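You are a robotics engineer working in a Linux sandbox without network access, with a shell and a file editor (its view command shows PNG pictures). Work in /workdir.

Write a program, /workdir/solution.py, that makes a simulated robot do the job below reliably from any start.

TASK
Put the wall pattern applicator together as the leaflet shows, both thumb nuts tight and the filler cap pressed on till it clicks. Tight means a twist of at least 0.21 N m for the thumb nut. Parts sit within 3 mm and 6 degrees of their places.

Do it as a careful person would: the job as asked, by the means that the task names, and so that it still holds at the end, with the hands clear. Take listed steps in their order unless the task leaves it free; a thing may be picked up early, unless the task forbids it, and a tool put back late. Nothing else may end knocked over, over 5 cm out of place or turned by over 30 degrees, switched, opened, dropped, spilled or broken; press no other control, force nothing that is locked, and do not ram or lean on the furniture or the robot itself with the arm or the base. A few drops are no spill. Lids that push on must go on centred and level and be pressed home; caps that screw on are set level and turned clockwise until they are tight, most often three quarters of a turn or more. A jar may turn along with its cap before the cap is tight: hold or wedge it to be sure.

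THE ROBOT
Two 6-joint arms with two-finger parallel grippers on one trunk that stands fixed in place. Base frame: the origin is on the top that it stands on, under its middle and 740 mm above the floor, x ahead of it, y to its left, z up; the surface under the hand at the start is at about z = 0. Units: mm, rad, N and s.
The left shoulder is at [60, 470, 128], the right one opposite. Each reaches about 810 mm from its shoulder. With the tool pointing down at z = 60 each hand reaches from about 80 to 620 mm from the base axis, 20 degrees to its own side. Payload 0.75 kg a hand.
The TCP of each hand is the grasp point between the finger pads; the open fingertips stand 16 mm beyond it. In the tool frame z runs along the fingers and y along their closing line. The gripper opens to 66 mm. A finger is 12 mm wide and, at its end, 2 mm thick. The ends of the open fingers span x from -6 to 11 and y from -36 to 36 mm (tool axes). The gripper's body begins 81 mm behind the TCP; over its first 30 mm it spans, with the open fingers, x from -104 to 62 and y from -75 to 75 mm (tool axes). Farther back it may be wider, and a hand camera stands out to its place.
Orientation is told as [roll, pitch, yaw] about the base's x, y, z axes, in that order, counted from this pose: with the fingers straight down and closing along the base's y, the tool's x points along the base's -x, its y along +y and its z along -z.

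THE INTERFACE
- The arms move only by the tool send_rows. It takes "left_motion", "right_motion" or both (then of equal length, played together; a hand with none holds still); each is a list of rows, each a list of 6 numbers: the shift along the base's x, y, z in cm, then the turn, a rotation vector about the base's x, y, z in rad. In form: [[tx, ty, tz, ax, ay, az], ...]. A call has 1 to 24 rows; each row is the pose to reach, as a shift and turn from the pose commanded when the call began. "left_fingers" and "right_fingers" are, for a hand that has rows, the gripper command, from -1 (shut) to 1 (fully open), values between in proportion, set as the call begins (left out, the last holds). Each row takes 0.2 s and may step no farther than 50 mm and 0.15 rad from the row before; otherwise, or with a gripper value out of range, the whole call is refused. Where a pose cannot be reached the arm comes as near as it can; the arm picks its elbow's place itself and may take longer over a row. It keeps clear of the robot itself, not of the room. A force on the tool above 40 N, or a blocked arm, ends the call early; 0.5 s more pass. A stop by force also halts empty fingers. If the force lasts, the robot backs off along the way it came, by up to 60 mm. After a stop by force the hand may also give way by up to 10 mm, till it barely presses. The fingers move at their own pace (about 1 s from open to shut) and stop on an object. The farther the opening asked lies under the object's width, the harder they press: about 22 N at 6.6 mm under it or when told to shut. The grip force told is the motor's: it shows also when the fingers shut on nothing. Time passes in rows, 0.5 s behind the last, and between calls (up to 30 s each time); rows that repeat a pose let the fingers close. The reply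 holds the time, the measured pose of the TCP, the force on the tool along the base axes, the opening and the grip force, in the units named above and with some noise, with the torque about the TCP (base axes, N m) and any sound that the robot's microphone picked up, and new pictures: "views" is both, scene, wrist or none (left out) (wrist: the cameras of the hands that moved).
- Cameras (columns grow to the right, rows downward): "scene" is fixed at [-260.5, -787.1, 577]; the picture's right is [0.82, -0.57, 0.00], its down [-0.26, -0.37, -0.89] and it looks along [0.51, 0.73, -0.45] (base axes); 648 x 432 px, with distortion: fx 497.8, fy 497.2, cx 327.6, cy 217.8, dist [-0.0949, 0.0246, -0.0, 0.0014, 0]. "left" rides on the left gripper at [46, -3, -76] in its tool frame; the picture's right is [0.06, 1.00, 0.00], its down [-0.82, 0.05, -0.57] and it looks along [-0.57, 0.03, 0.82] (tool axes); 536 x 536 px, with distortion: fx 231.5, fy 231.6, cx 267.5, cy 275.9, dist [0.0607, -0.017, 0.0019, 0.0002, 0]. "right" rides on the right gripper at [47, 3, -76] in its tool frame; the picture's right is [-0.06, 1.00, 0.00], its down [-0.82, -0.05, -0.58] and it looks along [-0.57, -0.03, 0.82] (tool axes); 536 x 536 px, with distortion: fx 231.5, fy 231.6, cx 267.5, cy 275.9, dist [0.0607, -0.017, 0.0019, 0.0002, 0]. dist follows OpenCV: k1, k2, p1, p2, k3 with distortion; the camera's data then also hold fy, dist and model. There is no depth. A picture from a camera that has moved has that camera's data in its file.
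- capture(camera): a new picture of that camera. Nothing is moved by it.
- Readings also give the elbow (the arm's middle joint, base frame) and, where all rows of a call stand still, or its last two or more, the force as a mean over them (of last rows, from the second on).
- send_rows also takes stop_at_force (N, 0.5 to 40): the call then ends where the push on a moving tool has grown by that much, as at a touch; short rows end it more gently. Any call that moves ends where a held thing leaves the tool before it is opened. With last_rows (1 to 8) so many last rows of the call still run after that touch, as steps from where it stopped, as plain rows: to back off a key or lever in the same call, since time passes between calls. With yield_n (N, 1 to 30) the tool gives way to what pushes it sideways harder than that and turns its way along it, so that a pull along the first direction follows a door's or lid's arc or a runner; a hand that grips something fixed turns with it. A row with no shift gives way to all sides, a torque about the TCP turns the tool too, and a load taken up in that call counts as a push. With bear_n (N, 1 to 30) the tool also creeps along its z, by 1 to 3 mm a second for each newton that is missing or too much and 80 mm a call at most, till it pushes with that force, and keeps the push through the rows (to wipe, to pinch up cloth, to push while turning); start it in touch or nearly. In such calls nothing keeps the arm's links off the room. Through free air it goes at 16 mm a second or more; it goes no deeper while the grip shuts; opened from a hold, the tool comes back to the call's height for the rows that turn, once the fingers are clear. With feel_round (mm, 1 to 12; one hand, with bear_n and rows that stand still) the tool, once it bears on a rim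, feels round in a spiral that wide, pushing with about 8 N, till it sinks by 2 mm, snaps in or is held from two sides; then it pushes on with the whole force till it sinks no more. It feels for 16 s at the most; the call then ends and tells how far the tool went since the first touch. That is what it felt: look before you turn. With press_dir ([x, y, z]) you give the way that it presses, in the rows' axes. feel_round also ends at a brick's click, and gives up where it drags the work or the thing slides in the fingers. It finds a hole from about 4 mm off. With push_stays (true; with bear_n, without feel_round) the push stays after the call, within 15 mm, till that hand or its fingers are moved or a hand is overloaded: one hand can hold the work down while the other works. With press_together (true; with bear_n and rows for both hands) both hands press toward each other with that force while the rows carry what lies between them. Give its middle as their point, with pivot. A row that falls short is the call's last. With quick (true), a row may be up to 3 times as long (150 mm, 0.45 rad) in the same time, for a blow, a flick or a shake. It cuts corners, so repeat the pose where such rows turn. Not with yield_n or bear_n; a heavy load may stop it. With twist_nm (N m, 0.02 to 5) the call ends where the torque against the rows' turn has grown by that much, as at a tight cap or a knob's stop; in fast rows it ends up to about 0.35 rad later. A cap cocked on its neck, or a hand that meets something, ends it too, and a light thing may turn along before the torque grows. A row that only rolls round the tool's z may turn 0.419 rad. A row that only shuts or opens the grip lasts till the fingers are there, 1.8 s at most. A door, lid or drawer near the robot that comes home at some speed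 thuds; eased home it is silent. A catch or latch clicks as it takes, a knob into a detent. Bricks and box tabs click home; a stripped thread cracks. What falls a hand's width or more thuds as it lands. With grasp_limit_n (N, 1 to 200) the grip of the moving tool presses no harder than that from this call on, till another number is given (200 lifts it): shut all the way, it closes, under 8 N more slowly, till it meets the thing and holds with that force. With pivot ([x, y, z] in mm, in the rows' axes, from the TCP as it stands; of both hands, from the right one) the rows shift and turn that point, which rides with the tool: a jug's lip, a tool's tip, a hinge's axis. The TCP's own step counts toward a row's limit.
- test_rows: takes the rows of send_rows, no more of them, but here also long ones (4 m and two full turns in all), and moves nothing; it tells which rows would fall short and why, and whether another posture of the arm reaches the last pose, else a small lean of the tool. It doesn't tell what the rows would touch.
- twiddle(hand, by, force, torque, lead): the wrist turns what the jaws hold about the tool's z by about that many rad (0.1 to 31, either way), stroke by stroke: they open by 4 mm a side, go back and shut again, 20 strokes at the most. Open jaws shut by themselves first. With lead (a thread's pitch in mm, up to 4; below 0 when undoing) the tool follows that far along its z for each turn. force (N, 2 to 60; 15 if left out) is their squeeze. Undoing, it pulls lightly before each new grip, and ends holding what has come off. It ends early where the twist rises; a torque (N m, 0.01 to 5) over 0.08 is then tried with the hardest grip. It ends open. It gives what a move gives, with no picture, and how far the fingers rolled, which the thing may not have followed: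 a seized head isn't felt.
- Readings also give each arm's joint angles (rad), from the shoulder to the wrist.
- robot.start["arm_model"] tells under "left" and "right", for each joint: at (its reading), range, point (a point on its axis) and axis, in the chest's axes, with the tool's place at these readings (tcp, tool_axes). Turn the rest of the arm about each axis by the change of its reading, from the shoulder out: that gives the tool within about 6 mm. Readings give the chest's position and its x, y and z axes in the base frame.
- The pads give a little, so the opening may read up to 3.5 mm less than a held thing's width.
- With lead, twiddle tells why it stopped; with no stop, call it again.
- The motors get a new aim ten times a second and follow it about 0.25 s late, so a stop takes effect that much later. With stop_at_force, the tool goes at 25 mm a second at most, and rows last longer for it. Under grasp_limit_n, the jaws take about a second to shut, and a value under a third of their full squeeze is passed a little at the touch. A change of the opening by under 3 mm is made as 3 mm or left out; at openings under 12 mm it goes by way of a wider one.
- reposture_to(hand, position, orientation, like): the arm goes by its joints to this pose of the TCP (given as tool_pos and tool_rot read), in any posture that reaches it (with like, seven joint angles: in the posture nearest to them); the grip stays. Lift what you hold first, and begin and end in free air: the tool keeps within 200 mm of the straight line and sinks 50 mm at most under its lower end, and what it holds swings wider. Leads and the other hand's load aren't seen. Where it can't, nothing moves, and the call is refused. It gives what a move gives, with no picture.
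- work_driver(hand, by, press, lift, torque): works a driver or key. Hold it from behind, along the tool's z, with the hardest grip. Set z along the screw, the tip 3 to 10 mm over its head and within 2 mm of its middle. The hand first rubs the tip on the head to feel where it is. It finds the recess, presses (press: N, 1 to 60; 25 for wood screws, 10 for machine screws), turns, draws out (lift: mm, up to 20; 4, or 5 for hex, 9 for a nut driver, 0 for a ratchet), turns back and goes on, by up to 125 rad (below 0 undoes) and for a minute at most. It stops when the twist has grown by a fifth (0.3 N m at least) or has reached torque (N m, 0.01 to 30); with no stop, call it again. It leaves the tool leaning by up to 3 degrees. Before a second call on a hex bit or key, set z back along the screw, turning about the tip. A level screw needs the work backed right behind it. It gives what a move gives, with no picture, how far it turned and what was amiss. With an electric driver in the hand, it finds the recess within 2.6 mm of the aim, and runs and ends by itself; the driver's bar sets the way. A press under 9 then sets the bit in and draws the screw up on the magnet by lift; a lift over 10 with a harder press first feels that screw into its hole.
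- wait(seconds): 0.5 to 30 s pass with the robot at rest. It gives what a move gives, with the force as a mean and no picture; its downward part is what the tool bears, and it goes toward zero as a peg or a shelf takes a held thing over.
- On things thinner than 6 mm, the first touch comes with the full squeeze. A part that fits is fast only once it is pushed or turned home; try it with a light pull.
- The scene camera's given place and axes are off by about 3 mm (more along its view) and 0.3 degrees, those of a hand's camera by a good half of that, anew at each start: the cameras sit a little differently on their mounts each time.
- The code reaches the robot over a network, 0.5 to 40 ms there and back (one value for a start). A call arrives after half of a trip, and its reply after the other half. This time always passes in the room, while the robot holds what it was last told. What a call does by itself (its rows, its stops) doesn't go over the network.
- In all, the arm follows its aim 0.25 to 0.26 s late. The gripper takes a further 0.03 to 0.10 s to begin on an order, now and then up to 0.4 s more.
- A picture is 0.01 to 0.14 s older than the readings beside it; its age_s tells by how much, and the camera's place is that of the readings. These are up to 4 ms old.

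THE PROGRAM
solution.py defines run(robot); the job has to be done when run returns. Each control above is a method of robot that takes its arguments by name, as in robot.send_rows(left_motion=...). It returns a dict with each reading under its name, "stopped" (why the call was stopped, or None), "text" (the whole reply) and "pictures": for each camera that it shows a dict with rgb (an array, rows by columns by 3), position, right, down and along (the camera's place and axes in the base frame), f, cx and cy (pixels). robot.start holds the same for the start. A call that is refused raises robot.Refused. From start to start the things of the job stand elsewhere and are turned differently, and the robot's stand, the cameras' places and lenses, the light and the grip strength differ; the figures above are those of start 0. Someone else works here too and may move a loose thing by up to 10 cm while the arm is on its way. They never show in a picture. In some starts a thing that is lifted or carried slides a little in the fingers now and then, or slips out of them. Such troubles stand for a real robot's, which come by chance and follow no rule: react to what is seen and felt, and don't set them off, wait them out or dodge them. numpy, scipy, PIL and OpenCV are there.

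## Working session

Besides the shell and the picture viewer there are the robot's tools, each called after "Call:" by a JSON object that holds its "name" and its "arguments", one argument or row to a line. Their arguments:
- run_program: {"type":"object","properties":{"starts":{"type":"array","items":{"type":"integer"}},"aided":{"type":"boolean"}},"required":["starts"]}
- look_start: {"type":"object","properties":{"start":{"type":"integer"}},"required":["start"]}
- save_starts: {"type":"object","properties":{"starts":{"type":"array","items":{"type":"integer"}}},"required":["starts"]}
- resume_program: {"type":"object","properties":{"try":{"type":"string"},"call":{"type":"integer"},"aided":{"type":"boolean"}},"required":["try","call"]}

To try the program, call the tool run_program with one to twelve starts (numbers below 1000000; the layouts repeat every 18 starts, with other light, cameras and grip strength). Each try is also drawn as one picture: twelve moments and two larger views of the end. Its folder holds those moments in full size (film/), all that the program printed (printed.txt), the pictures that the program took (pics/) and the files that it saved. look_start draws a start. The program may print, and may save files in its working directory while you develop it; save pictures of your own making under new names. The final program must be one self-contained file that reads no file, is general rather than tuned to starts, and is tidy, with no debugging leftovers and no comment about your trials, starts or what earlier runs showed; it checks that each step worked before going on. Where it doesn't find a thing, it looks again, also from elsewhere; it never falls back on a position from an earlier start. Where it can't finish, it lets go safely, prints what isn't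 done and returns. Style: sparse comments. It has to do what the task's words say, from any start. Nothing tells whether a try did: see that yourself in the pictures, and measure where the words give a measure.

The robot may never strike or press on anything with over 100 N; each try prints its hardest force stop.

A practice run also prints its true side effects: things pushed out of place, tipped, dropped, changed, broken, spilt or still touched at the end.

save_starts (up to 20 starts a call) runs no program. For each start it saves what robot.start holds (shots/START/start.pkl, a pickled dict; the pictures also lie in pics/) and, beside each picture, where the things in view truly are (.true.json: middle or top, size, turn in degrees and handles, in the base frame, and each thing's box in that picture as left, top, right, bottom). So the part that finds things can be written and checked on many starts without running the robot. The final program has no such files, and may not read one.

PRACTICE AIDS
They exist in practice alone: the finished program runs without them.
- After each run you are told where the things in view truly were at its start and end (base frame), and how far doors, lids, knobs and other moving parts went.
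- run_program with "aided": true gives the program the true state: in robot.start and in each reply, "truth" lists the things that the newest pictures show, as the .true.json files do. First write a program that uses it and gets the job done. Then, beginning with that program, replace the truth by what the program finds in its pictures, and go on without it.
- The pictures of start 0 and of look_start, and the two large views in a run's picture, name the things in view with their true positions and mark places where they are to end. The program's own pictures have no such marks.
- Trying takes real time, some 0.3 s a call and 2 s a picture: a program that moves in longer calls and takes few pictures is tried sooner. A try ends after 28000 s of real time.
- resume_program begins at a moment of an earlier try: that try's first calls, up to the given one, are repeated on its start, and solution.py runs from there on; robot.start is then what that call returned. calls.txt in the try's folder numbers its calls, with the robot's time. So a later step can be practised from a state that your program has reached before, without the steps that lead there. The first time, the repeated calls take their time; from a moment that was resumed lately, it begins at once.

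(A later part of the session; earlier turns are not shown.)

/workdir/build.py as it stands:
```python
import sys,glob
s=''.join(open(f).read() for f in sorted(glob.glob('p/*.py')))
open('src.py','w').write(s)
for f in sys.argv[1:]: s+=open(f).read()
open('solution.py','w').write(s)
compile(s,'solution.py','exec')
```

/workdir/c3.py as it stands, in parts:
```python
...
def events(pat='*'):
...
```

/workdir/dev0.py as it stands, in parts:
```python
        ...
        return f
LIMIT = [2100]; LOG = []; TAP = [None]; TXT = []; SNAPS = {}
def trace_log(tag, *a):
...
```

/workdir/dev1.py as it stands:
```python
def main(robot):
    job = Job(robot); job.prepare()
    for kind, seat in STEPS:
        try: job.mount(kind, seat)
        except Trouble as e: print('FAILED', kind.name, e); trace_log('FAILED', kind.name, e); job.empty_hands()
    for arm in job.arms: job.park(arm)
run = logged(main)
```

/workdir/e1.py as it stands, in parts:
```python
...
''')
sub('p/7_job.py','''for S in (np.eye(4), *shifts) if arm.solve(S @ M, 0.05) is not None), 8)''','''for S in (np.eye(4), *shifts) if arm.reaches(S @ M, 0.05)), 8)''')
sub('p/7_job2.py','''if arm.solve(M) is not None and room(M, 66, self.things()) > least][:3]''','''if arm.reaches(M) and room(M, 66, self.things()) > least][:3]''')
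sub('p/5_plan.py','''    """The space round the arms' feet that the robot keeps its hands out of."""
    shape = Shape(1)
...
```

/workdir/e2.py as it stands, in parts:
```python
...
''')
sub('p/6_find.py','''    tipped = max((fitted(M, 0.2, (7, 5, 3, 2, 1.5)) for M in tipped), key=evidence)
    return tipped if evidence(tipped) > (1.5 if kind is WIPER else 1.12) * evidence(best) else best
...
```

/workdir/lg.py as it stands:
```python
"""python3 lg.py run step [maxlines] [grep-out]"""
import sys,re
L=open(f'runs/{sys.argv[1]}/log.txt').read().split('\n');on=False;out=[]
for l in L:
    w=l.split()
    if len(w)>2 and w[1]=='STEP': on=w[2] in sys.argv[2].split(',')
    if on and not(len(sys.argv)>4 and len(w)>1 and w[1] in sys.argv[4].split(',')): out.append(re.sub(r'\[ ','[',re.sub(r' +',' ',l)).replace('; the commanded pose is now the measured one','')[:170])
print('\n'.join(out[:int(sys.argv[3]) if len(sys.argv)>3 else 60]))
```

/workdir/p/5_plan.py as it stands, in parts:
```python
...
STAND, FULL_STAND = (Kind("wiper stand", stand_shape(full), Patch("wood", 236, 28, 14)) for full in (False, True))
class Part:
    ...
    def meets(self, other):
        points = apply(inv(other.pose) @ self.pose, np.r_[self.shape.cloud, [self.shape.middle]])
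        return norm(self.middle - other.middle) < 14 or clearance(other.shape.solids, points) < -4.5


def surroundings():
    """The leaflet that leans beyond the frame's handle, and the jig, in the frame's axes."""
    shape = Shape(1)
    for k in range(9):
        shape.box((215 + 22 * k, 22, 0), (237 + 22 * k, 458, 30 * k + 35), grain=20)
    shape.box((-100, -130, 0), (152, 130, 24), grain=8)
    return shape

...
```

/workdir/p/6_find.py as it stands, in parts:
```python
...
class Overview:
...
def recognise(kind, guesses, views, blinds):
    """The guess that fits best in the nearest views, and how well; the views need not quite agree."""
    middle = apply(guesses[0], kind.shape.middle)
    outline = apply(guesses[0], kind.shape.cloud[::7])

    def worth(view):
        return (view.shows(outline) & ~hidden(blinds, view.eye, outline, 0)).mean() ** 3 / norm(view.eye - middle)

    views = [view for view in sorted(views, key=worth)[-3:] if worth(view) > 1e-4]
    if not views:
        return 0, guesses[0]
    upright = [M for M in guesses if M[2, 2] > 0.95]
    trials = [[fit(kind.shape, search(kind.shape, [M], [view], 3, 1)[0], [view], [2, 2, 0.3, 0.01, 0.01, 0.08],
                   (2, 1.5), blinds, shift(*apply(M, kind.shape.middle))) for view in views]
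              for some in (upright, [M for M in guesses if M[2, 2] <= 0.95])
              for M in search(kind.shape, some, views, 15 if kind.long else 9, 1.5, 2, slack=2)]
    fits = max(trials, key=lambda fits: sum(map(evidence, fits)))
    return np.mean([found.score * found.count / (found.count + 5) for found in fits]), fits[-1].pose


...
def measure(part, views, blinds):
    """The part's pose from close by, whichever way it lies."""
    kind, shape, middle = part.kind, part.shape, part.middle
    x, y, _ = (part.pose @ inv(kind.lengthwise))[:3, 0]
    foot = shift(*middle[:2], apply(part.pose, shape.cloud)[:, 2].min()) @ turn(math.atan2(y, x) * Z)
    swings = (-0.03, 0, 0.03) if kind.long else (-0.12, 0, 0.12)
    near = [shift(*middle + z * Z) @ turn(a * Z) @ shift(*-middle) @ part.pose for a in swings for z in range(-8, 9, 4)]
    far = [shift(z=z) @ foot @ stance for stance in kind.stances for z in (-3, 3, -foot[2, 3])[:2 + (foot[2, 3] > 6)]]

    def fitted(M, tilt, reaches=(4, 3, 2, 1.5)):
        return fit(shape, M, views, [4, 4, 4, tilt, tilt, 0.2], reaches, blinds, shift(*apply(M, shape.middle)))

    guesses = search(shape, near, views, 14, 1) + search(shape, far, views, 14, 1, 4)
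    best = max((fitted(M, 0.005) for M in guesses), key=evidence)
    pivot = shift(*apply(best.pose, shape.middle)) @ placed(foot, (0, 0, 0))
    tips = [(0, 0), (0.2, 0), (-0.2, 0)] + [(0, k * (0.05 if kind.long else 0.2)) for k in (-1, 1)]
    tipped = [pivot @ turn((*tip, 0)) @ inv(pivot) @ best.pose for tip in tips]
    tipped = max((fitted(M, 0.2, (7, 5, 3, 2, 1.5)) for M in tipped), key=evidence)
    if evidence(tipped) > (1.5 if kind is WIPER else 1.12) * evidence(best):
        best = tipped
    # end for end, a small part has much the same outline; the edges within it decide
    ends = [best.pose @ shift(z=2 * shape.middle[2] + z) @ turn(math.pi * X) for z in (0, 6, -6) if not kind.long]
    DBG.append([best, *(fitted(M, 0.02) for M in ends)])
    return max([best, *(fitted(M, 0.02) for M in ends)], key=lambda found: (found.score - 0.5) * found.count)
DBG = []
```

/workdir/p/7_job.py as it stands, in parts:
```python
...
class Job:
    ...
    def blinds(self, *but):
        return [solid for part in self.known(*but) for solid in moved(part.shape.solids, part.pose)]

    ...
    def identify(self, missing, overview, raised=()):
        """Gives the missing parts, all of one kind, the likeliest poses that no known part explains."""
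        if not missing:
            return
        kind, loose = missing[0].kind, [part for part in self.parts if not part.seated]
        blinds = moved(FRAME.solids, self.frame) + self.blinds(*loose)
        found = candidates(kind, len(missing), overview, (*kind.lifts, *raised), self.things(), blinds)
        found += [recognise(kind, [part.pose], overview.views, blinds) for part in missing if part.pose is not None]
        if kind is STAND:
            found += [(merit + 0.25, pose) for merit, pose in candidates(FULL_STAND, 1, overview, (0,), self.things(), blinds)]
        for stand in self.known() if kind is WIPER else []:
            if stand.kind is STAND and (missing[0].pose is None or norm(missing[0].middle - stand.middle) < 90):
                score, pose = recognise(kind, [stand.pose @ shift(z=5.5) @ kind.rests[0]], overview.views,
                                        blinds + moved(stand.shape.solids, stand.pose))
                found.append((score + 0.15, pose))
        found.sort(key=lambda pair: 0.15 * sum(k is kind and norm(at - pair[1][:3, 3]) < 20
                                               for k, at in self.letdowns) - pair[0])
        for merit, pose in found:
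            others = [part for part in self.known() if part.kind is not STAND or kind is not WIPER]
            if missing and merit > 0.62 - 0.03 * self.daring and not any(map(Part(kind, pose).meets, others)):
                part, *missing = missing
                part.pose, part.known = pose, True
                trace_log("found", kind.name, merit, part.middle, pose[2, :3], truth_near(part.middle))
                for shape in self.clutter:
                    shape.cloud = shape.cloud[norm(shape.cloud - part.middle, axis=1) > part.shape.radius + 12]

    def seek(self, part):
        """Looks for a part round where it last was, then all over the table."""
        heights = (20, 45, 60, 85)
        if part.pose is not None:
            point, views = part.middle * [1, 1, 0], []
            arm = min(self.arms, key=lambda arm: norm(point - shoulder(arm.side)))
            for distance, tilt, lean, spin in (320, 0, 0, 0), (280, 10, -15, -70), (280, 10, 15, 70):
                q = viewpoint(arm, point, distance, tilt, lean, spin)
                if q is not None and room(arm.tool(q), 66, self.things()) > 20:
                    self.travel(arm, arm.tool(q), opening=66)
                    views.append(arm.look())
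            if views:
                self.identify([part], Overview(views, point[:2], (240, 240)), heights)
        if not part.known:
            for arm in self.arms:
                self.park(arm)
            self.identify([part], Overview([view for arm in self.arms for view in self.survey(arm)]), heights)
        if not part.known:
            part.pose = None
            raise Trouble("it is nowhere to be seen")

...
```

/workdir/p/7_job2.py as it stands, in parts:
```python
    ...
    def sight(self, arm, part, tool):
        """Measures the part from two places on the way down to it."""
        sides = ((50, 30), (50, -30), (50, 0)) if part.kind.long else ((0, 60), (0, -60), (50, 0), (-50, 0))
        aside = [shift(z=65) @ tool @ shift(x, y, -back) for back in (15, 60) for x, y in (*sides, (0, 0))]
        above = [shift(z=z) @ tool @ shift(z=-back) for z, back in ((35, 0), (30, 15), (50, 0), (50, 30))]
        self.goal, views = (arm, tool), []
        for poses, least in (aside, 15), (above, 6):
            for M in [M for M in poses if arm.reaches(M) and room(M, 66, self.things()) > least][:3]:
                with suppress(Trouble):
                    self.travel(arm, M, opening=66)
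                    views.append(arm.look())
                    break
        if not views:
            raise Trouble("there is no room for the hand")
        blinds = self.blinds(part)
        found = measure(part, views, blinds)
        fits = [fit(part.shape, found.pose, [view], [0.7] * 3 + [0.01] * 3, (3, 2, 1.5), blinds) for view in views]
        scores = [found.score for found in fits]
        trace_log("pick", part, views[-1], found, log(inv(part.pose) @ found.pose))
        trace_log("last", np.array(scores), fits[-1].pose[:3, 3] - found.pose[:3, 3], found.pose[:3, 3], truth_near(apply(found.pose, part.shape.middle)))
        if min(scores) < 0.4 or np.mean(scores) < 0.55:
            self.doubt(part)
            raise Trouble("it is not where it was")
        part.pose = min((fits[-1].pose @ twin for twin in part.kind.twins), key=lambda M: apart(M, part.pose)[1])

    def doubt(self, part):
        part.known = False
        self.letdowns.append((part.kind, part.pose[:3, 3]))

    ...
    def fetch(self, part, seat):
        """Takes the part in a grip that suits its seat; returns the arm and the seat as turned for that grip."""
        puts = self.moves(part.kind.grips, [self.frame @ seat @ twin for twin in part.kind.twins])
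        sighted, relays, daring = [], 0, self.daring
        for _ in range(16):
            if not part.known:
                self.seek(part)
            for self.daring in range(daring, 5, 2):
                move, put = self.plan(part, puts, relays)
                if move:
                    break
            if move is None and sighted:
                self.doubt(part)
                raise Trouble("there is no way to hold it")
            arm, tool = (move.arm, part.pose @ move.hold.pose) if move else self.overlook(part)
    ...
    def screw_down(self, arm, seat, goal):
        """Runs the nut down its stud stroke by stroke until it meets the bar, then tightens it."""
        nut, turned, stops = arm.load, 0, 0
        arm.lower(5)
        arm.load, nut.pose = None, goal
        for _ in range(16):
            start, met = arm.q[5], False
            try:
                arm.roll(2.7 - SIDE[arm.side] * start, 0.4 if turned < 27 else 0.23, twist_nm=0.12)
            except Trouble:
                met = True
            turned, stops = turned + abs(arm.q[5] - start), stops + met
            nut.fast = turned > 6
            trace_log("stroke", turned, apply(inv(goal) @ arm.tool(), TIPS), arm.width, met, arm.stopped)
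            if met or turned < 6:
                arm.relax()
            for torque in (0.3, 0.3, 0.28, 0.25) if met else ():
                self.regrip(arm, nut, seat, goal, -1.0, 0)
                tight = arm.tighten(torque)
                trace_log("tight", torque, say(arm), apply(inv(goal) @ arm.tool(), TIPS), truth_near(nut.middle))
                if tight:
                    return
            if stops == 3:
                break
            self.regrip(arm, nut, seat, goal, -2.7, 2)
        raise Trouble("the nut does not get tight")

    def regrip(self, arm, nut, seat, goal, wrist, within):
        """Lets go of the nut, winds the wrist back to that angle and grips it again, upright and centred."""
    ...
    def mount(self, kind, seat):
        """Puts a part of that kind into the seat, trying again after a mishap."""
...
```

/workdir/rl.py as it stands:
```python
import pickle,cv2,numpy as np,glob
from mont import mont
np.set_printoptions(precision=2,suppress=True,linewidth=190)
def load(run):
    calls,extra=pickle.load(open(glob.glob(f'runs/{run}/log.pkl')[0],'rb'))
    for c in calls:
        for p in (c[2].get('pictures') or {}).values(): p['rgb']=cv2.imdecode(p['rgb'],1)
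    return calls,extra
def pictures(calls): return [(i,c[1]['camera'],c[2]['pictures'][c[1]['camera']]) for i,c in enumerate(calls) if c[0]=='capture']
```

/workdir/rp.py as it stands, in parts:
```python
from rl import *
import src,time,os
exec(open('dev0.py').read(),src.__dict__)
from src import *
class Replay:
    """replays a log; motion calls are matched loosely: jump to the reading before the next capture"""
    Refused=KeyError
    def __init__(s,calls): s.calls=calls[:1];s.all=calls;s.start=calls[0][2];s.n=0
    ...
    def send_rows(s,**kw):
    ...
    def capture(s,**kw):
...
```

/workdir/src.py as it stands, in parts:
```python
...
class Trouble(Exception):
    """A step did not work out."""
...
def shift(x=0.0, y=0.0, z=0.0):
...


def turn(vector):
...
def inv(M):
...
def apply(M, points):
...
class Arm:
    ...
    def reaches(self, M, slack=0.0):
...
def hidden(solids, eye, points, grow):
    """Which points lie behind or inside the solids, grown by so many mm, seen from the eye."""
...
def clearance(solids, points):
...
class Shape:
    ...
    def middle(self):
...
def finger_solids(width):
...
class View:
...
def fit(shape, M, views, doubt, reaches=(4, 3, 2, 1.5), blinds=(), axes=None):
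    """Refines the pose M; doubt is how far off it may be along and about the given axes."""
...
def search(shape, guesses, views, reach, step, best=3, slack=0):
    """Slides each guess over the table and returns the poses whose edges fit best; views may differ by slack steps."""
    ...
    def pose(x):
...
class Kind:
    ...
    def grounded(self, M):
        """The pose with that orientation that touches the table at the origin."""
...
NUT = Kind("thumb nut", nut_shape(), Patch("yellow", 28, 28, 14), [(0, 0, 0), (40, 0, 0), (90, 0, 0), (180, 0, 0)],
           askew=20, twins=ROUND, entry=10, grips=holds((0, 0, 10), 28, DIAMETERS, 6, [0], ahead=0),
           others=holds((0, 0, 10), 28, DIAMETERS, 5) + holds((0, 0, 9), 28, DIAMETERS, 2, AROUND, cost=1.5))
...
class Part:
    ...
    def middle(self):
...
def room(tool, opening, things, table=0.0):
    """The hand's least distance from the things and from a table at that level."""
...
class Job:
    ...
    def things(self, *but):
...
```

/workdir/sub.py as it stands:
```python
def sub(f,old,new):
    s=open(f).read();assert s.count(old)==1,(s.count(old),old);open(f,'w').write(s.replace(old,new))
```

```bash
cd /workdir && cat > e3.py <<'E'
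from sub import sub
sub('p/6_find.py','''    # end for end, a small part has much the same outline; the edges within it decide
    ends = [best.pose @ shift(z=2 * shape.middle[2] + z) @ turn(math.pi * X) for z in (0, 6, -6) if not kind.long]
    DBG.append([best, *(fitted(M, 0.02) for M in ends)])
    return max([best, *(fitted(M, 0.02) for M in ends)], key=lambda found: (found.score - 0.5) * found.count)
DBG = []
''','''
    def explained(found):
        sunk = min(0, apply(found.pose, shape.cloud)[:, 2].min())
        return ((found.score - (0.15 if kind is NUT else 0.4)) * found.count - sunk ** 2 / 8
                + 2 * found.pose[:3, 2] @ part.pose[:3, 2])

    # end for end, a small part has much the same outline; the edges within it decide
    ends = [best.pose @ shift(z=2 * shape.middle[2] + z) @ turn(math.pi * X) for z in (0, 6, -6) if not kind.long]
    ends = [found for found in (fitted(M, 0.02) for M in ends) if found.score > 0.45]
    return max([best, *ends], key=explained)
''')
sub('p/7_job2.py','''        self.goal, views = (arm, tool), []
        for poses, least in (aside, 15), (above, 6):
            for M in [M for M in poses if arm.reaches(M) and room(M, 66, self.things()) > least][:3]:
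''','''        self.goal, views = (arm, tool), []

        def masked(M):
            points = apply(inv(M) @ part.pose, part.shape.cloud)
            return hidden(finger_solids(66), arm.mount[:3, 3], points, 2).mean() > 0.3

        for poses, least in (aside, 15), (above, 6):
            for M in sorted((M for M in poses if arm.reaches(M) and room(M, 66, self.things()) > least), key=masked)[:3]:
''')
sub('p/7_job2.py','''        if min(scores) < 0.4 or np.mean(scores) < 0.55:
''','''        if min(scores) < 0.4 or np.mean(scores) < (0.5 if part.kind is NUT else 0.55):
''')
sub('p/7_job2.py','''        for _ in range(16):
            start, met = arm.q[5], False
''','''        while turned < 56 and stops < 3:
            start, met = arm.q[5], False
''')
sub('p/7_job2.py','''            turned, stops = turned + abs(arm.q[5] - start), stops + met
''','''            turned, stops = turned + max(1, abs(arm.q[5] - start)), stops + met
''')
sub('p/7_job2.py','''            if stops == 3:
                break
            self.regrip(arm, nut, seat, goal, -2.7, 2)
        raise Trouble("the nut does not get tight")
''','''            self.regrip(arm, nut, seat, goal, -2.7, 2)
        nut.fast = stops > 0
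        raise Trouble("the nut does not get tight" if nut.fast else "the nut does not take the thread")
''')
E
python3 e3.py && python3 build.py dev0.py dev1.py && python3 lg.py 029_start241 2,3,4 60 entered,aligned,frame,down,load,sunk,more,slide?,put | cut -c1-150
```

```text
213 STEP 2 bearing block t 432.90
213 plan bearing block True left [0. -0.01 -1. ] 0.15 [214.1 236.62 44. ] [0. 0. 1.]
217 pick bearing block score 0.49/291 [0.17 -0.99 0.66 0.07 0.11 0.42]
217 last [0.88 0.01] [0.02 -0.01 0.01] [114.62 43.11 0.67] bearing block [115.0, 42.0, 13.0] yaw -134.0 tilt 0
217 TROUBLE bearing block it is not where it was
222 found bearing block 0.92 [31.92 99.59 13.02] [0. 0. 1.] bearing block [32.0, 99.0, 13.0] yaw -133.0 tilt 0
222 plan bearing block True left [-0. 0. -1.] 0.15 [214.1 236.62 44. ] [0. 0. 1.]
224 pick bearing block score 0.77/161 [-0.81 -0.79 1.62 0.07 -0.1 -1.21]
224 last [0.78] [-0.08 0.01 0. ] [33.03 99.61 1.64] bearing block [32.0, 99.0, 13.0] yaw -133.0 tilt 0
224 plan bearing block True left [-0.01 0.01 -1. ] 0.15 [214.1 236.62 44. ] [0. 0. 1.]
232 gripped 13.30 33.30 [-0.42 -0.13 0.67 0. 0. -0. ] [0.6 0.1 6. ]
235 DROP bearing block [160. -40. 53.44]
236 TROUBLE bearing block dropped for the test
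246 found bearing block 0.89 [67.81 -75.5 94.99] [-1. 0.02 0. ] None
246 plan bearing block False right [-0. 0.02 -1. ] 1.80 [153.5 -171.26 10. ] [-1. 0. 0.]
248 pick bearing block score 0.52/75 [85.59 8.32 -0.1 0.55 0.3 -8.71]
248 last [0.53] [-0.01 0.01 -0. ] [78.23 -87.96 9.53] keeper bar [80.0, -85.0, 5.0] yaw -103.0 tilt 0
248 TROUBLE bearing block it is not where it was
252 found bearing block 0.79 [120.72 -14.91 26.99] [-0. 1. 0.] bearing block [115.0, -5.0, 13.0] yaw -57.0 tilt 0
252 plan bearing block False left [0. 0. -1.] 2.03 [160. -53. 7.] [0. 1. 0.]
259 pick bearing block score 0.84/130 [-0.53 -26.48 24.63 -89.9 0.94 1.43]
259 last [0.86 0.83] [-0.05 0.01 0. ] [115.17 -4.61 0.53] bearing block [115.0, -5.0, 13.0] yaw -57.0 tilt 0
259 plan bearing block True left [-0. 0. -1.] 0.15 [214.1 236.62 44. ] [0. 0. 1.]
263 pick bearing block score 0.81/154 [0.03 0.47 0.04 0.02 -0.07 0.35]
263 last [0.73 0.98] [0.13 0.09 0.3 ] [115.35 -5. 0.57] bearing block [115.0, -5.0, 13.0] yaw -57.0 tilt 0
263 plan bearing block True left [-0.01 0. -1. ] 0.15 [214.1 236.62 44. ] [0. 0. 1.]
271 gripped 13.30 33.50 [-1.4 1.14 0.39 -0. -0. -0. ] [1.5 -0.2 5.3]
289 seen bearing block score 0.84/109 [-0.03 -0.23 1.39 0.16 -0.77 0.17]
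289 truth bearing block [213.0, 236.0, 57.0] yaw 90.0 tilt 0
289 STEP 3 bearing block t 592.30
289 plan bearing block True right [-0. 0. -1.] 0.44 [317.02 22.1 44. ] [0. 0. 1.]
295 pick bearing block score 0.90/299 [0.03 -0.24 1.63 -0.15 -0.25 1.3 ]
295 last [0.87 0.99] [0.02 0.08 0.13] [252.09 -87.07 1.65] bearing block [253.0, -86.0, 13.0] yaw 177.0 tilt 0
295 plan bearing block True right [-0.01 -0. -1. ] 0.44 [317.02 22.1 44. ] [0. 0. 1.]
305 gripped 13.00 33.30 [0.09 -0.21 -0.01 -0.01 -0. -0. ] [-0.1 0.1 5.3]
321 seen bearing block score 0.89/107 [0.17 0.06 1.01 -0.07 -0.43 -0.18]
321 truth bearing block [318.0, 23.0, 57.0] yaw 90.0 tilt 0
321 STEP 4 bearing block t 651.10
321 plan bearing block True right [0. 0. -1.] 0.23 [265.02 22.36 44. ] [0. 0. 1.]
325 pick bearing block score 0.11/196 [10.75 2.07 27.99 133.77 99.43 10.13]
325 last [0.06 0.11] [-0.03 -0.01 -0.02] [122.13 1.66 28. ] None
325 TROUBLE bearing block it is not where it was
331 found bearing block 0.73 [118.69 -82.52 69.98] [-1. 0. 0.] None
331 plan bearing block False right [-0. 0. -1.] 1.85 [153.5 -171.26 10. ] [-1. 0. 0.]
335 pick bearing block score 0.87/31 [69.15 13.42 1.14 -1.43 0.03 -5.96]
335 last [0.29 0.26] [0.08 0.36 -0.01] [126.86 -98.65 0.88] None
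335 TROUBLE bearing block it is not where it was
345 found bearing block 0.62 [138.34 -73.52 10.01] [-1. 0. 0.] bearing block [136.0, -78.0, 12.0] yaw -152.0 tilt 90
345 plan bearing block False right [0.59 0. -0.81] 3.43 [260. -40. 0.] [0. 0. 1.]
347 pick bearing block score 0.96/47 [2.72 1.55 -2.8 2.96 2.72 14.31]
347 last [0.87] [0.14 -0.01 -0.02] [144.86 -87.99 7.29] bearing block [136.0, -78.0, 12.0] yaw -152.0 tilt 90
347 plan bearing block False left [-0.38 -0.25 -0.89] 2.18 [186.5 -91.26 10. ] [-1. 0. 0.]
354 pick bearing block score 0.47/188 [-11.98 2.69 3.49 -0.49 3.68 -1.76]
354 last [0.73 0.35] [0.03 0.07 -0.05] [143.42 -84.17 19.34] bearing block [136.0, -78.0, 12.0] yaw -152.0 tilt 90
354 TROUBLE bearing block it is not where it was
363 found bearing block 0.73 [8.45 51.9 13.05] [-0. 0. 1.] None
363 plan bearing block True left [-0. 0. -1.]
363 TROUBLE bearing block there is no room for the hand
365 plan bearing block False right [-0.34 -0. -0.94] 1.19 [120. 140. 0.] [0. 0. 1.]
370 pick bearing block score 0.87/305 [-0.31 -1.19 0.97 -1.11 2.01 -0.26]
```

```bash
cd /workdir && python3 lg.py 029_start241 4,5 200 entered,aligned,frame,down,load,sunk,more,slide?,put,pick,seen | tail -n +21 | cut -c1-140 | head -42; python3 lg.py 029_start240 9 60 aligned,frame,slide?,pick,last | cut -c1-140
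```

```text
381 gripped 13.00 33.50 [2.16 -2.49 0.74 0.01 0.01 -0.01] [2.7 4.3 -0.7]
406 truth bearing block [265.0, 22.0, 57.0] yaw -90.0 tilt 0
406 STEP 5 bearing block t 839.30
406 plan bearing block True left [-0. 0. -1.]
406 TROUBLE bearing block there is no room for the hand
408 plan bearing block True right [-0. 0. -1.]
408 TROUBLE bearing block there is no room for the hand
410 plan bearing block True right [-0.42 0. -0.91]
410 TROUBLE bearing block there is no room for the hand
412 plan bearing block True left [0.5 0. -0.87]
412 TROUBLE bearing block there is no room for the hand
414 plan bearing block True left [-0.42 0. -0.91]
419 last [0.31] [-0.01 -0.01 -0.03] [10.09 25.57 14.75] None
419 TROUBLE bearing block it is not where it was
423 found bearing block 0.74 [164.51 32.15 66.99] [-0. 1. 0.] None
423 plan bearing block False left [0.64 -0. -0.77] 4.84 [300. -80. 0.] [0. 0. 1.]
428 last [0.63 0.66] [0.18 -0.01 0.07] [172.41 60.55 13.08] None
428 TROUBLE bearing block there is no way to hold it
434 found bearing block 0.75 [115.91 -148.68 32.96] [-0. -0. -1.] None
434 plan bearing block False right [0.81 -0. -0.58] 4.75 [186.5 -91.26 7. ] [0. 1. 0.]
440 last [0.91 0.28] [-0.03 -0.51 0.05] [107.93 -173.56 4.88] None
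440 TROUBLE bearing block it is not where it was
450 found bearing block 0.87 [30.69 56.48 12.99] [-0. 0. -1.] None
450 plan bearing block False left [-0.73 0. -0.68] 4.93 [108.74 146.5 7. ] [0. 1. 0.]
457 last [0.3 0.15] [0.01 -0.02 0.01] [28.15 48.36 13.29] None
457 TROUBLE bearing block it is not where it was
457 FAILED bearing block it is not where it was
1197 STEP 9 wiper t 2771.30
1197 plan wiper False right [-0. 0. -1.] 3.14 [220. -100. 190.] [0.71 0. 0.71]
1204 plan wiper False right [-0.01 0. -1. ] 2.73 [220. -100. 190.] [0.71 0. 0.71]
1217 down 2.34 7.50
1219 gripped 12.20 33.20 [0.15 -1.62 -11.71 0.01 -0. -0.01] [-5.4 -1.6 0.4]
1220 TROUBLE wiper the grip missed
1229 found wiper 0.97 [559.18 -174.41 4.56] [0.99 -0. 0.14] paint wiper [563.0, -170.0, 5.0] yaw 104.0 tilt 81
1229 plan wiper False right [-0. 0. -1.] 3.68 [220. -100. 190.] [0.71 0. 0.71]
1233 plan wiper False right [-0.01 0. -1. ] 3.19 [220. -100. 190.] [0.71 0. 0.71]
1246 down 3.01 9.70
1248 gripped 44.10 33.30 [0.19 -0.03 -4.2 -0.01 -0. -0. ] [-3.7 -1.2 -0.7]
1251 load wiper score 0.79/244 [-0.35 0.63 -4.72 -0.22 -0.73 -0.25]
1256 offered wiper score 0.60/216 [-0.48 3.38 -1.69 0.59 1.71 0.04]
1256 true [236.65 -94.04 199.97] paint wiper [239.0, -92.0, 201.0] yaw 110.0 tilt 45
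1264 down 0.82 0.90
1265 gripped 11.00 32.70 [0.48 -0.02 1.62 0.01 0.01 -0. ] [1.2 -2.7 -0.5]
1272 load wiper score 0.51/68 [-0.08 -0.08 -2.14 -0.02 1.46 0.3 ]
1278 entered [-0.41 1.81 13.95 0.59 0.3 0.08] [0. -1. 2.9]
1279 entered [-0.61 1.86 11.77 0.84 0.42 0.22] [1.6 -1.2 3.6]
1283 sunk [-1.43 5.32 7.89 1.62 0.7 0.15] [-0.2 0.8 11.2]
1284 more [-2.03 6.04 8.12 1.86 0.78 0.21] [-1.4 1.7 13.2]
1285 more [-2.18 6.25 8.19 1.98 0.86 0.16] [-1.9 6.4 15.1]
1286 rubbed [-2.7 2.38 7.45 0.82 0.77 -0.02] [-2.7 3.8 6.1]
1290 seen wiper score 0.59/121 [0.26 -0.09 2.4 -0.66 -3.74 -0.75]
1292 seen wiper score 0.52/279 [-0.97 -0.16 5.15 -3.32 -1.44 -0.4 ]
1294 seen wiper score 0.43/449 [-1.06 -0.33 5.25 -3.42 -1.39 -0.4 ]
1294 truth paint wiper [354.0, 31.0, 71.0] yaw 89.0 tilt 5
1294 TROUBLE wiper it is not at its place
1303 found wiper 0.61 [350.32 26.95 69.31] [0.01 -0.06 1. ] paint wiper [354.0, 31.0, 71.0] yaw 89.0 tilt 5
1303 plan wiper True left [0.06 -0.01 -1. ] 0.06 [348.52 26.4 40.5 ] [0. 0. 1.]
1308 plan wiper True left [0.06 -0.01 -1. ] 0.06 [348.52 26.4 40.5 ] [0. 0. 1.]
1316 down 0.74 0.91
1317 gripped 11.00 33.30 [-0.95 0.94 -0.4 -0. 0. -0. ] [1.7 -0.8 6.3]
1319 CRASH Traceback (most recent call last):
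 File "solution.py", line 2023, in run
 try: main(robot)
 ~~~~^^^^^^^
 File "solution.py", line 2031, in main
 try: job.mount(kind, seat)
 ~~~~~~~~~^^^^^^^^^^^^
 File "solution.py", line 2018, in mount
 return _mount(job, kind, seat)
 File "solution.py", line 1913, in mount
 return self.seat(part, seat)
 ~~~~~~~~~^^^^^^^^^^^^
 File "solution.py", line 1892, in seat
 goal = self.insert(arm, seat)
 File "solution.py", line 2055, in insert
 return _insert(job, arm, seat)
 File "solution.py", line 1746, in insert
 goal = self.line_up(arm, seat)
 File "solution.py", line 1726, in line_up
 self.travel(arm, shift(z=height + 14) @ self.frame @ seat @ inv(arm.held))
 ~~~~~~~~~~~^^^^^^^^^^^^^^^^^^^^^^^^^^^^^^^^^^^^^^^^^^^^^^^^^^^^^^^^^^^^^^^
 File "solution.py", line 1408, in travel
 arm.follow(path, **options)
 ~~~~~~~~~~^^^^^^^^^^^^^^^^^
 File "solution.py", line 251, in follow
 self.play(aims, **options)
 ~~~~~~~~~^^^^^^^^^^^^^^^^^
```

```bash
cd /workdir && cat sh.py | head -30; python3 sh.py 029_start241 347 354 428 440 457 370 -c 3 2>&1 | tail -3
```

```text
"""show logged fits: python3 sh.py run n1 n2 ... [-c cols] [-r radius]"""
from rl import *
import src,sys
from src import *
KN={k.name:k.shape for k in vars(src).values() if isinstance(k,Kind)};KN['frame']=FRAME
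class FA: pass
def mkview(calls,LOG,n):
    p=list(calls[n][2]['pictures'].values())[0];es=[e for e in LOG if e[0]==n]
    a=FA();a.q=np.zeros(6);a.width=es[0][6] if es else 66;T=es[0][4] if es else np.eye(4);a.tool=lambda q:T;a.mount=inv(T)@es[0][5] if es else np.eye(4)
    return View(a,p),es
def show(run,ns,r=130,cols=3,sz=600,gam=.7,plain=False,centre=None):
    calls,(LOG,_)=load(run);ims=[]
    for n in ns:
        while calls[n][0]!='capture': n-=1
        v,es=mkview(calls,LOG,n);c=np.array([268,215.]);pts=[]
        for e in es:
            p=trace(v,KN[e[2]],e[7],())[1];pts.append(p)
            if e[2]!='frame' and len(p): c=(p.min(0)+p.max(0))/2
        if centre is not None: c=np.array(centre,float)
        sc=sz/(2*r);A=np.array([[sc,0,sz/2-c[0]*sc],[0,sc,sz/2-c[1]*sc]])
        im=cv2.warpAffine((255*(v.rgb[:,:,::-1]/255)**gam).astype('u1'),A,(sz,sz),flags=cv2.INTER_CUBIC)
        for p,col in zip(pts,[(0,0,255),(255,0,255),(255,255,0)]*5):
            for q in (p*sc+A[:,2]) if not plain else []: cv2.circle(im,tuple(np.round(q*16).astype(int)),18,col,-1,cv2.LINE_AA,4)
        ims.append(im)
    mont(ims,'v/a.png',cols,labels=[str(n) for n in ns])
if __name__=='__main__':
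    import argparse;P=argparse.ArgumentParser();P.add_argument('run');P.add_argument('n',type=int,nargs='+');P.add_argument('-r',type=int,default=130);P.add_argument('-c',type=int,default=3);P.add_argument('-s',type=int,default=500);P.add_argument('-p',action='store_true')
    a=P.parse_args();show(a.run,a.n,a.r,a.c,a.s,plain=a.p)
```

```bash
cd /workdir && python3 sh.py 029_start241 347 354 428 440 457 419 -c 3 -s 340 2>&1 | tail -3
```

```text
(no output)
```

View /workdir/v/a.png

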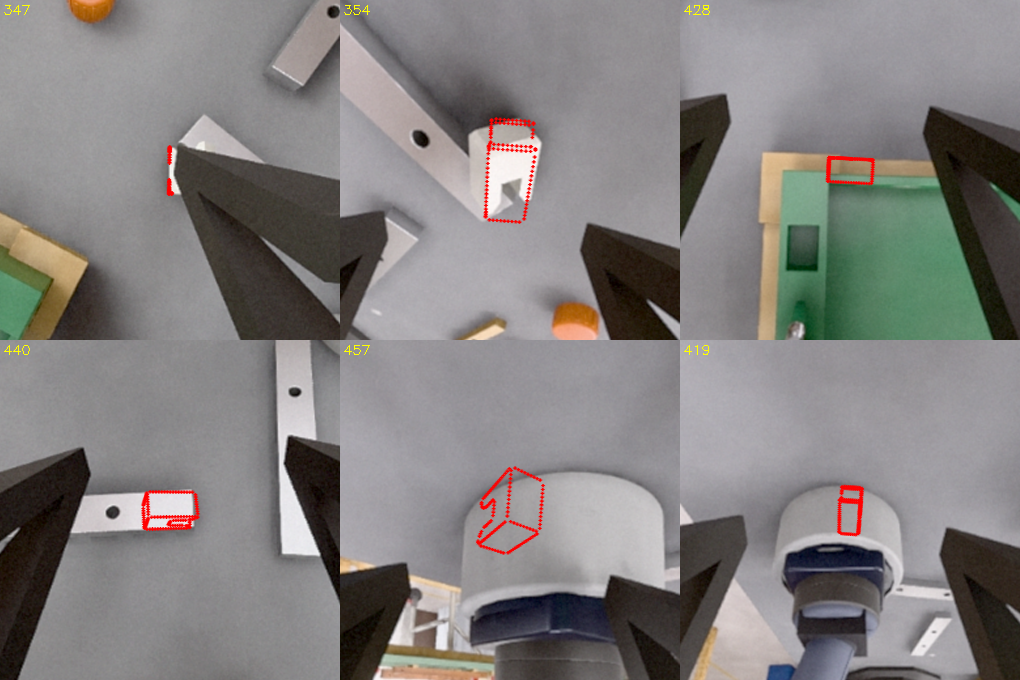

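```bash
cd /workdir && cat > e4.py <<'E'
from sub import sub
sub('p/5_plan.py','''clearance(other.shape.solids, points) < -4.5
''','''clearance(other.shape.solids, points) < -4.5

    def could_rest(self, things):
        """Whether the table or one of the things bears it and it is not sunk into any of them."""
        points = apply(self.pose, self.shape.cloud)
        lowest = points[points[:, 2] < points[:, 2].min() + 6]
        others = KDTree(np.concatenate([apply(M, shape.cloud) for shape, M in things]))
        return ((lowest[:, 2].min() < 9 or others.query(lowest)[0].min() < 9)
                and all(clearance(shape.solids, apply(inv(M), points)) > -6 for shape, M in things))
''')
sub('p/7_job.py','''        found.sort(key=lambda pair:''','''        if raised:
            things = self.things(*(part for part in self.parts if part.kind is STAND))
            found = [(merit - 0.2 * (not Part(kind, pose).could_rest(things)), pose) for merit, pose in found]
        found.sort(key=lambda pair:''')
sub('p/7_job.py','''        heights = (20, 45, 60, 85)''','''        heights = (10, 24, 45, 60, 80)''')
sub('p/6_find.py','''    tips = [(0, 0), (0.2, 0), (-0.2, 0)] + [(0, k * (0.05 if kind.long else 0.2)) for k in (-1, 1)]
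    tipped = [pivot @ turn((*tip, 0)) @ inv(pivot) @ best.pose for tip in tips]
''','''    angles = (0.2, -0.2) if kind.long or best.score > 0.8 else (0.2, -0.2, 0.5, -0.5)
    tips = [0 * X] + [a * axis for a in angles for axis in (X, Y / 4 if kind.long else Y)]
    tipped = [pivot @ turn(tip) @ inv(pivot) @ best.pose for tip in tips]
''')
sub('p/7_job2.py','''        if not views:
            raise Trouble("there is no room''','''        if not views:
            self.doubt(part)
            raise Trouble("there is no room''')
E
python3 e4.py && python3 build.py dev0.py dev1.py && cat > c10.py <<'E'
from c3 import *
for run,n,job,part,views,T,pose in events('*241'):
    if n in (347,354,428,440):
        f=measure(part,views,job.blinds(part));print(n,'%.2f/%d'%(f.score,f.count),apply(f.pose,part.shape.middle),f.pose[2,:3],T and T['centre'])
E
python3 c10.py 2>&1 | tail
```

```text
347 0.82/74 [141.86 -81.66   7.27] [-0.96 -0.25  0.09] [136.0, -78.0, 12.0]
354 0.49/188 [137.16 -72.89  17.86] [-0.97  0.22 -0.11] [136.0, -78.0, 12.0]
428 0.72/267 [172.37  54.49  13.87] [-0.99  0.14  0.03] None
440 0.58/162 [ 108.96 -157.17    1.88] [-0.97 -0.26  0.01] None
```

```bash
cd /workdir && cat > c10.py <<'E'
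from c3 import *
for run,n,job,part,views,T,pose in events('*241'):
    if n in (217,325,335,354,428,440,457):
        t=time.time();sh=part.shape;mid=part.middle;bl=job.blinds(part)
        G=[]
        for R in Rotation.random(1200,rng=1).as_rotvec():
            G.append(shift(*mid[:2],1)@part.kind.grounded(turn(R)))
        G=search(sh,G,views,14,1.5,12)
        F=[fit(sh,M,views,[4,4,4,.2,.2,.2],(7,5,3,2,1.5),bl,shift(*apply(M,sh.middle))) for M in G];f=max(F,key=evidence)
        print(n,'%.2f/%d'%(f.score,f.count),apply(f.pose,part.shape.middle),f.pose[2,:3],T and T['centre'],round(time.time()-t,1),np.array([g.score for g in F]))
E
python3 c10.py 2>&1 | tail
```

```text
217 0.30/279 [114.89  47.4   14.11] [-0.95  0.26  0.15] [115.0, 42.0, 13.0] 2.6 [0.25 0.3  0.3  0.27 0.27 0.3  0.29 0.24 0.19 0.23 0.24 0.26]
325 0.15/252 [127.81 -14.78  19.18] [-0.48  0.34 -0.81] None 2.5 [0.12 0.06 0.12 0.12 0.05 0.15 0.11 0.12 0.14 0.1  0.09 0.09]
335 0.65/55 [108.89 -90.92   1.61] [-0.05 -0.76 -0.65] None 2.4 [0.4  0.37 0.51 0.49 0.52 0.49 0.59 0.47 0.49 0.42 0.55 0.65]
354 0.66/215 [135.65 -77.75  11.38] [-0.69  0.72  0.08] [136.0, -78.0, 12.0] 2.7 [0.51 0.66 0.55 0.62 0.6  0.57 0.44 0.44 0.4  0.3  0.57 0.5 ]
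428 0.66/203 [172.8   50.31  16.16] [-0.89  0.12 -0.43] None 2.7 [0.53 0.48 0.5  0.44 0.39 0.44 0.38 0.27 0.41 0.66 0.38 0.64]
440 0.70/177 [ 111.89 -161.04   18.8 ] [-0.93 -0.38  0.02] None 2.7 [0.41 0.64 0.35 0.54 0.52 0.24 0.56 0.64 0.57 0.7  0.34 0.51]
457 0.29/255 [35.92 34.23 10.35] [ 0.48 -0.67 -0.56] None 2.7 [0.23 0.22 0.22 0.29 0.19 0.23 0.27 0.27 0.28 0.27 0.21 0.24]
```

```bash
cd /workdir && cat > e5.py <<'E'
from sub import sub
sub('p/6_find.py','''    angles = (0.2, -0.2) if kind.long or best.score > 0.8 else (0.2, -0.2, 0.5, -0.5)
    tips = [0 * X] + [a * axis for a in angles for axis in (X, Y / 4 if kind.long else Y)]
    tipped = [pivot @ turn(tip) @ inv(pivot) @ best.pose for tip in tips]
''','''    tips = [0 * X] + [a * axis for a in (0.2, -0.2) for axis in (X, Y / 4 if kind.long else Y)]
    tipped = [pivot @ turn(tip) @ inv(pivot) @ best.pose for tip in tips]
    if best.score < 0.6 and not kind.long:
        anyhow = [shift(*middle[:2], 1) @ kind.grounded(turn(v)) for v in Rotation.random(1200, 1).as_rotvec()]
        tipped += search(shape, anyhow, views, 14, 1.5, 12)
''')
E
python3 e5.py && python3 build.py dev0.py dev1.py && cat mock.py | head -50 && (time (seq 100 117 | OMP_NUM_THREADS=1 xargs -P2 -n1 python3 mock.py 2>&1 | cut -c1-170 | tail -30))
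```

```text
"""ideal robot: python3 mock.py <layout start> [-v]"""
from rp import *
import sys,glob
class Mock:
    class Refused(Exception): pass
    def __init__(s,last):
        s.start=dict(last);s.r=dict(last);s.calls=[('start',{},s.r)];s.rows=0;s.worst={};s.r['stopped']=None;s.r['t']=0;s.tag=''
    def bind(s,job): s.job=job;s.cmd={a.side:a.command.copy() for a in job.arms};s.nut=0
    def send_rows(s,**kw):
        side='left' if 'left_motion' in kw else 'right';rows=kw[side+'_motion'];arm=[a for a in s.job.arms if a.side==side][0]
        assert 1<=len(rows)<=24,len(rows)
        r=s.r=dict(s.r);r['text']='';r['stopped']=None;c0=prev=s.cmd[side];q=arm.q
        for row in rows:
            M=placed(turn(row[3:])@c0,c0[:3,3]+10*np.array(row[:3]));d,a=apart(prev,M)
            pure=d<1e-6 and norm(log(inv(prev)@M)[3:5])<1e-2
            if d>50 or a>(.419 if pure else .15): raise s.Refused('row too long %.1f %.3f'%(d,a))
            prev=M;aim=inverse(side,M)
            if aim is None: r['text']='out of reach';prev=forward(side,q+sag(q));break
            aim[5]+=2*math.pi*round((q[5]-aim[5])/2/math.pi)
            e=aim-q-sag(q);q=q+np.sign(e)*np.maximum(abs(e)-friction(q),0)
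            things=[t for t in s.job.things(arm.load,s.part)]+[(OTHER_HAND,o.tool()) for o in s.job.arms if o is not arm]
            if s.check:
                g=room(arm.tool(q),r[side+'_gripper_width'],things);k=s.tag
                if g<s.worst.get(k,(1,))[0]: s.worst[k]=(round(g,1),side,arm.tool(q)[:3,3].round(),sys._getframe(4).f_code.co_name,sys._getframe(5).f_code.co_name)
        if 'twist_nm' in kw:
            s.nut+=1
            if s.nut%3==0: r['stopped']='the torque grew'
        s.cmd[side]=prev if not r['stopped'] else forward(side,q+sag(q));s.rows+=len(rows);r['t']+=.2*len(rows)+.5
        M=forward(side,q);r[side+'_tool_pos']=M[:3,3];r[side+'_tool_rot']=Rotation.from_matrix((M@inv(DOWN))[:3,:3]).as_euler('xyz');r[side+'_joint angles']=np.insert(q,2,0)
        if side+'_fingers' in kw:
            w=(kw[side+'_fingers']+1)*33
            if w==0 and sys._getframe(2).f_code.co_name=='grip': w=s.width-1
            r[side+'_gripper_width']=w
        s.calls.append(('send_rows',kw,r));return r
class FV:
    def __init__(s,arm): s.tool=arm.tool()
Arm.look=lambda arm:FV(arm)
src.measure=lambda part,views,blinds:Fit(part.pose,1,100,None)
src.best_fit=lambda shape,guesses,*a,**k:Fit(guesses[len(guesses)//2],1,100,None)
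Job.see_load=lambda *a:None
Job.see_frame=lambda job,v:job.frame
def locate(job,arm,part,seat,within=0): part.pose=job.frame@seat;return True
Job.locate=locate
Arm.tighten=lambda *a:True
_sp=Arm.spring
def spring(arm,*a): arm.clicked=True;return _sp(arm,*a)
Arm.spring=spring
src.fit=lambda shape,M,*a,**k:Fit(M,1,100,None)
_pick=Job.pick
def pick(job,arm,part,hold,**k): arm.robot.width=hold.width;arm.robot.part=part;return _pick(job,arm,part,hold,**k)
100 sim 887s cpu 20s 0:LL 1:rrLL 2:rrLL 3:RR 4:RR 5:RR 6:LL 7:LL 8:LL 9:RR 10:LL 11:RR 12:rrLL 13:rrRR 14:RR {}
101 sim 906s cpu 21s 0:rrLL 1:rrLL 2:LL 3:rrLL 4:RR 5:RR 6:LL 7:LL 8:LL 9:RR 10:rrLL 11:RR 12:LL 13:RR 14:LL {2: (np.float64(-1.8), 'left', array([ 61., -96., 128.]), 'tr
102 sim 910s cpu 23s 0:LL 1:rrLL 2:rrLL 3:RR 4:RR 5:rrLL 6:LL 7:LL 8:LL 9:RR 10:rrLL 11:RR 12:rrLL 13:RR 14:RR {}
103 sim 907s cpu 22s 0:LL 1:LL 2:rrLL 3:RR 4:RR 5:RR 6:LL 7:LL 8:LL 9:rr 10:rrLL 11:RR 12:rrLL 13:rrRR 14:RR {}
104 sim 877s cpu 19s 0:LL 1:rrLL 2:rrLL 3:RR 4:RR 5:RR 6:LL 7:LL 8:LL 9:RR 10:rrLL 11:RR 12:rrLL 13:RR 14:RR {}
105 sim 870s cpu 21s 0:LL 1:rrLL 2:rrLL 3:RR 4:rrRR 5:RR 6:LL 7:LL 8:LL 9:RR 10:rrLL 11:RR 12:LL 13:RR 14:RR {}
107 sim 836s cpu 18s 0:LL 1:rrLL 2:rrLL 3:RR 4:RR 5:RR 6:LL 7:LL 8:LL 9:RR 10:RR 11:RR 12:rrLL 13:RR 14:RR {}
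106 sim 982s cpu 25s 0:LL 1:LL 2:LL 3:LL 4:rrLL 5:rrLL 6:LL 7:LL 8:LL 9:rr 10:rrLL 11:RR 12:LL 13:rrLL 14:llLL {}
108 sim 888s cpu 20s 0:rrLL 1:rrLL 2:rrLL 3:RR 4:RR 5:RR 6:LL 7:LL 8:LL 9:RR 10:LL 11:RR 12:LL 13:rrRR 14:RR {}
109 sim 918s cpu 23s 0:LL 1:rrLL 2:rrLL 3:RR 4:RR 5:RR 6:LL 7:LL 8:LL 9:rr 10:rrLL 11:RR 12:rrLL 13:RR 14:RR {11: (np.float64(-1.7), 'right', array([ 195., -403.,   44.])
110 sim 783s cpu 17s 0:LL 1:LL 2:rrLL 3:RR 4:RR 5:RR 6:LL 7:LL 8:LL 9:RR 10:RR 11:RR 12:rrLL 13:RR 14:RR {}
111 sim 974s cpu 26s 0:rrLL 1:rrLL 2:rrLL 3:RR 4:RR 5:rrRR 6:LL 7:LL 8:LL 9:rr 10:LL 11:RR 12:rrLL 13:RR 14:RR {5: (np.float64(-2.7), 'right', array([ 136., -362.,   46.]
112 sim 825s cpu 17s 0:LL 1:LL 2:rrLL 3:RR 4:RR 5:RR 6:LL 7:LL 8:LL 9:RR 10:rrLL 11:RR 12:rrLL 13:RR 14:RR {}
113 sim 899s cpu 21s 0:rrLL 1:rrLL 2:rrLL 3:RR 4:RR 5:RR 6:LL 7:LL 8:LL 9:RR 10:LL 11:RR 12:rrLL 13:RR 14:LL {11: (np.float64(-2.1), 'right', array([ 339., -335.,   20.])
114 sim 926s cpu 26s 0:rrLL 1:rrLL 2:rrLL 3:RR 4:RR 5:RR 6:LL 7:LL 8:LL 9:rr 10:LL 11:RR 12:rrLL 13:RR 14:RR {}
115 sim 847s cpu 24s 0:LL 1:LL 2:LL 3:RR 4:LL 5:rrLL 6:LL 7:LL 8:LL 9:rr 10:LL 11:RR 12:rrLL 13:RR 14:LL {}
116 sim 913s cpu 24s 0:rrLL 1:rrLL 2:rrLL 3:RR 4:RR 5:RR 6:LL 7:LL 8:LL 9:rr 10:LL 11:RR 12:rrLL 13:RR 14:RR {}
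117 sim 764s cpu 18s 0:LL 1:llLL 2:LL 3:RR 4:RR 5:RR 6:LL 7:LL 8:LL 9:rr 10:RR 11:RR 12:RR 13:RR 14:RR {}
real	3m30.785s
user	6m43.317s
sys	0m1.150s
```

```bash
cd /workdir && sed -i 's/^LIMIT = \[2100\]/LIMIT = [2800]/' dev0.py && python3 build.py dev0.py dev1.py && df -h /workdir | tail -1 && du -sh runs
```

```text
/dev/vda        252G  9.9G   72G  13% /
6.4G	runs
```

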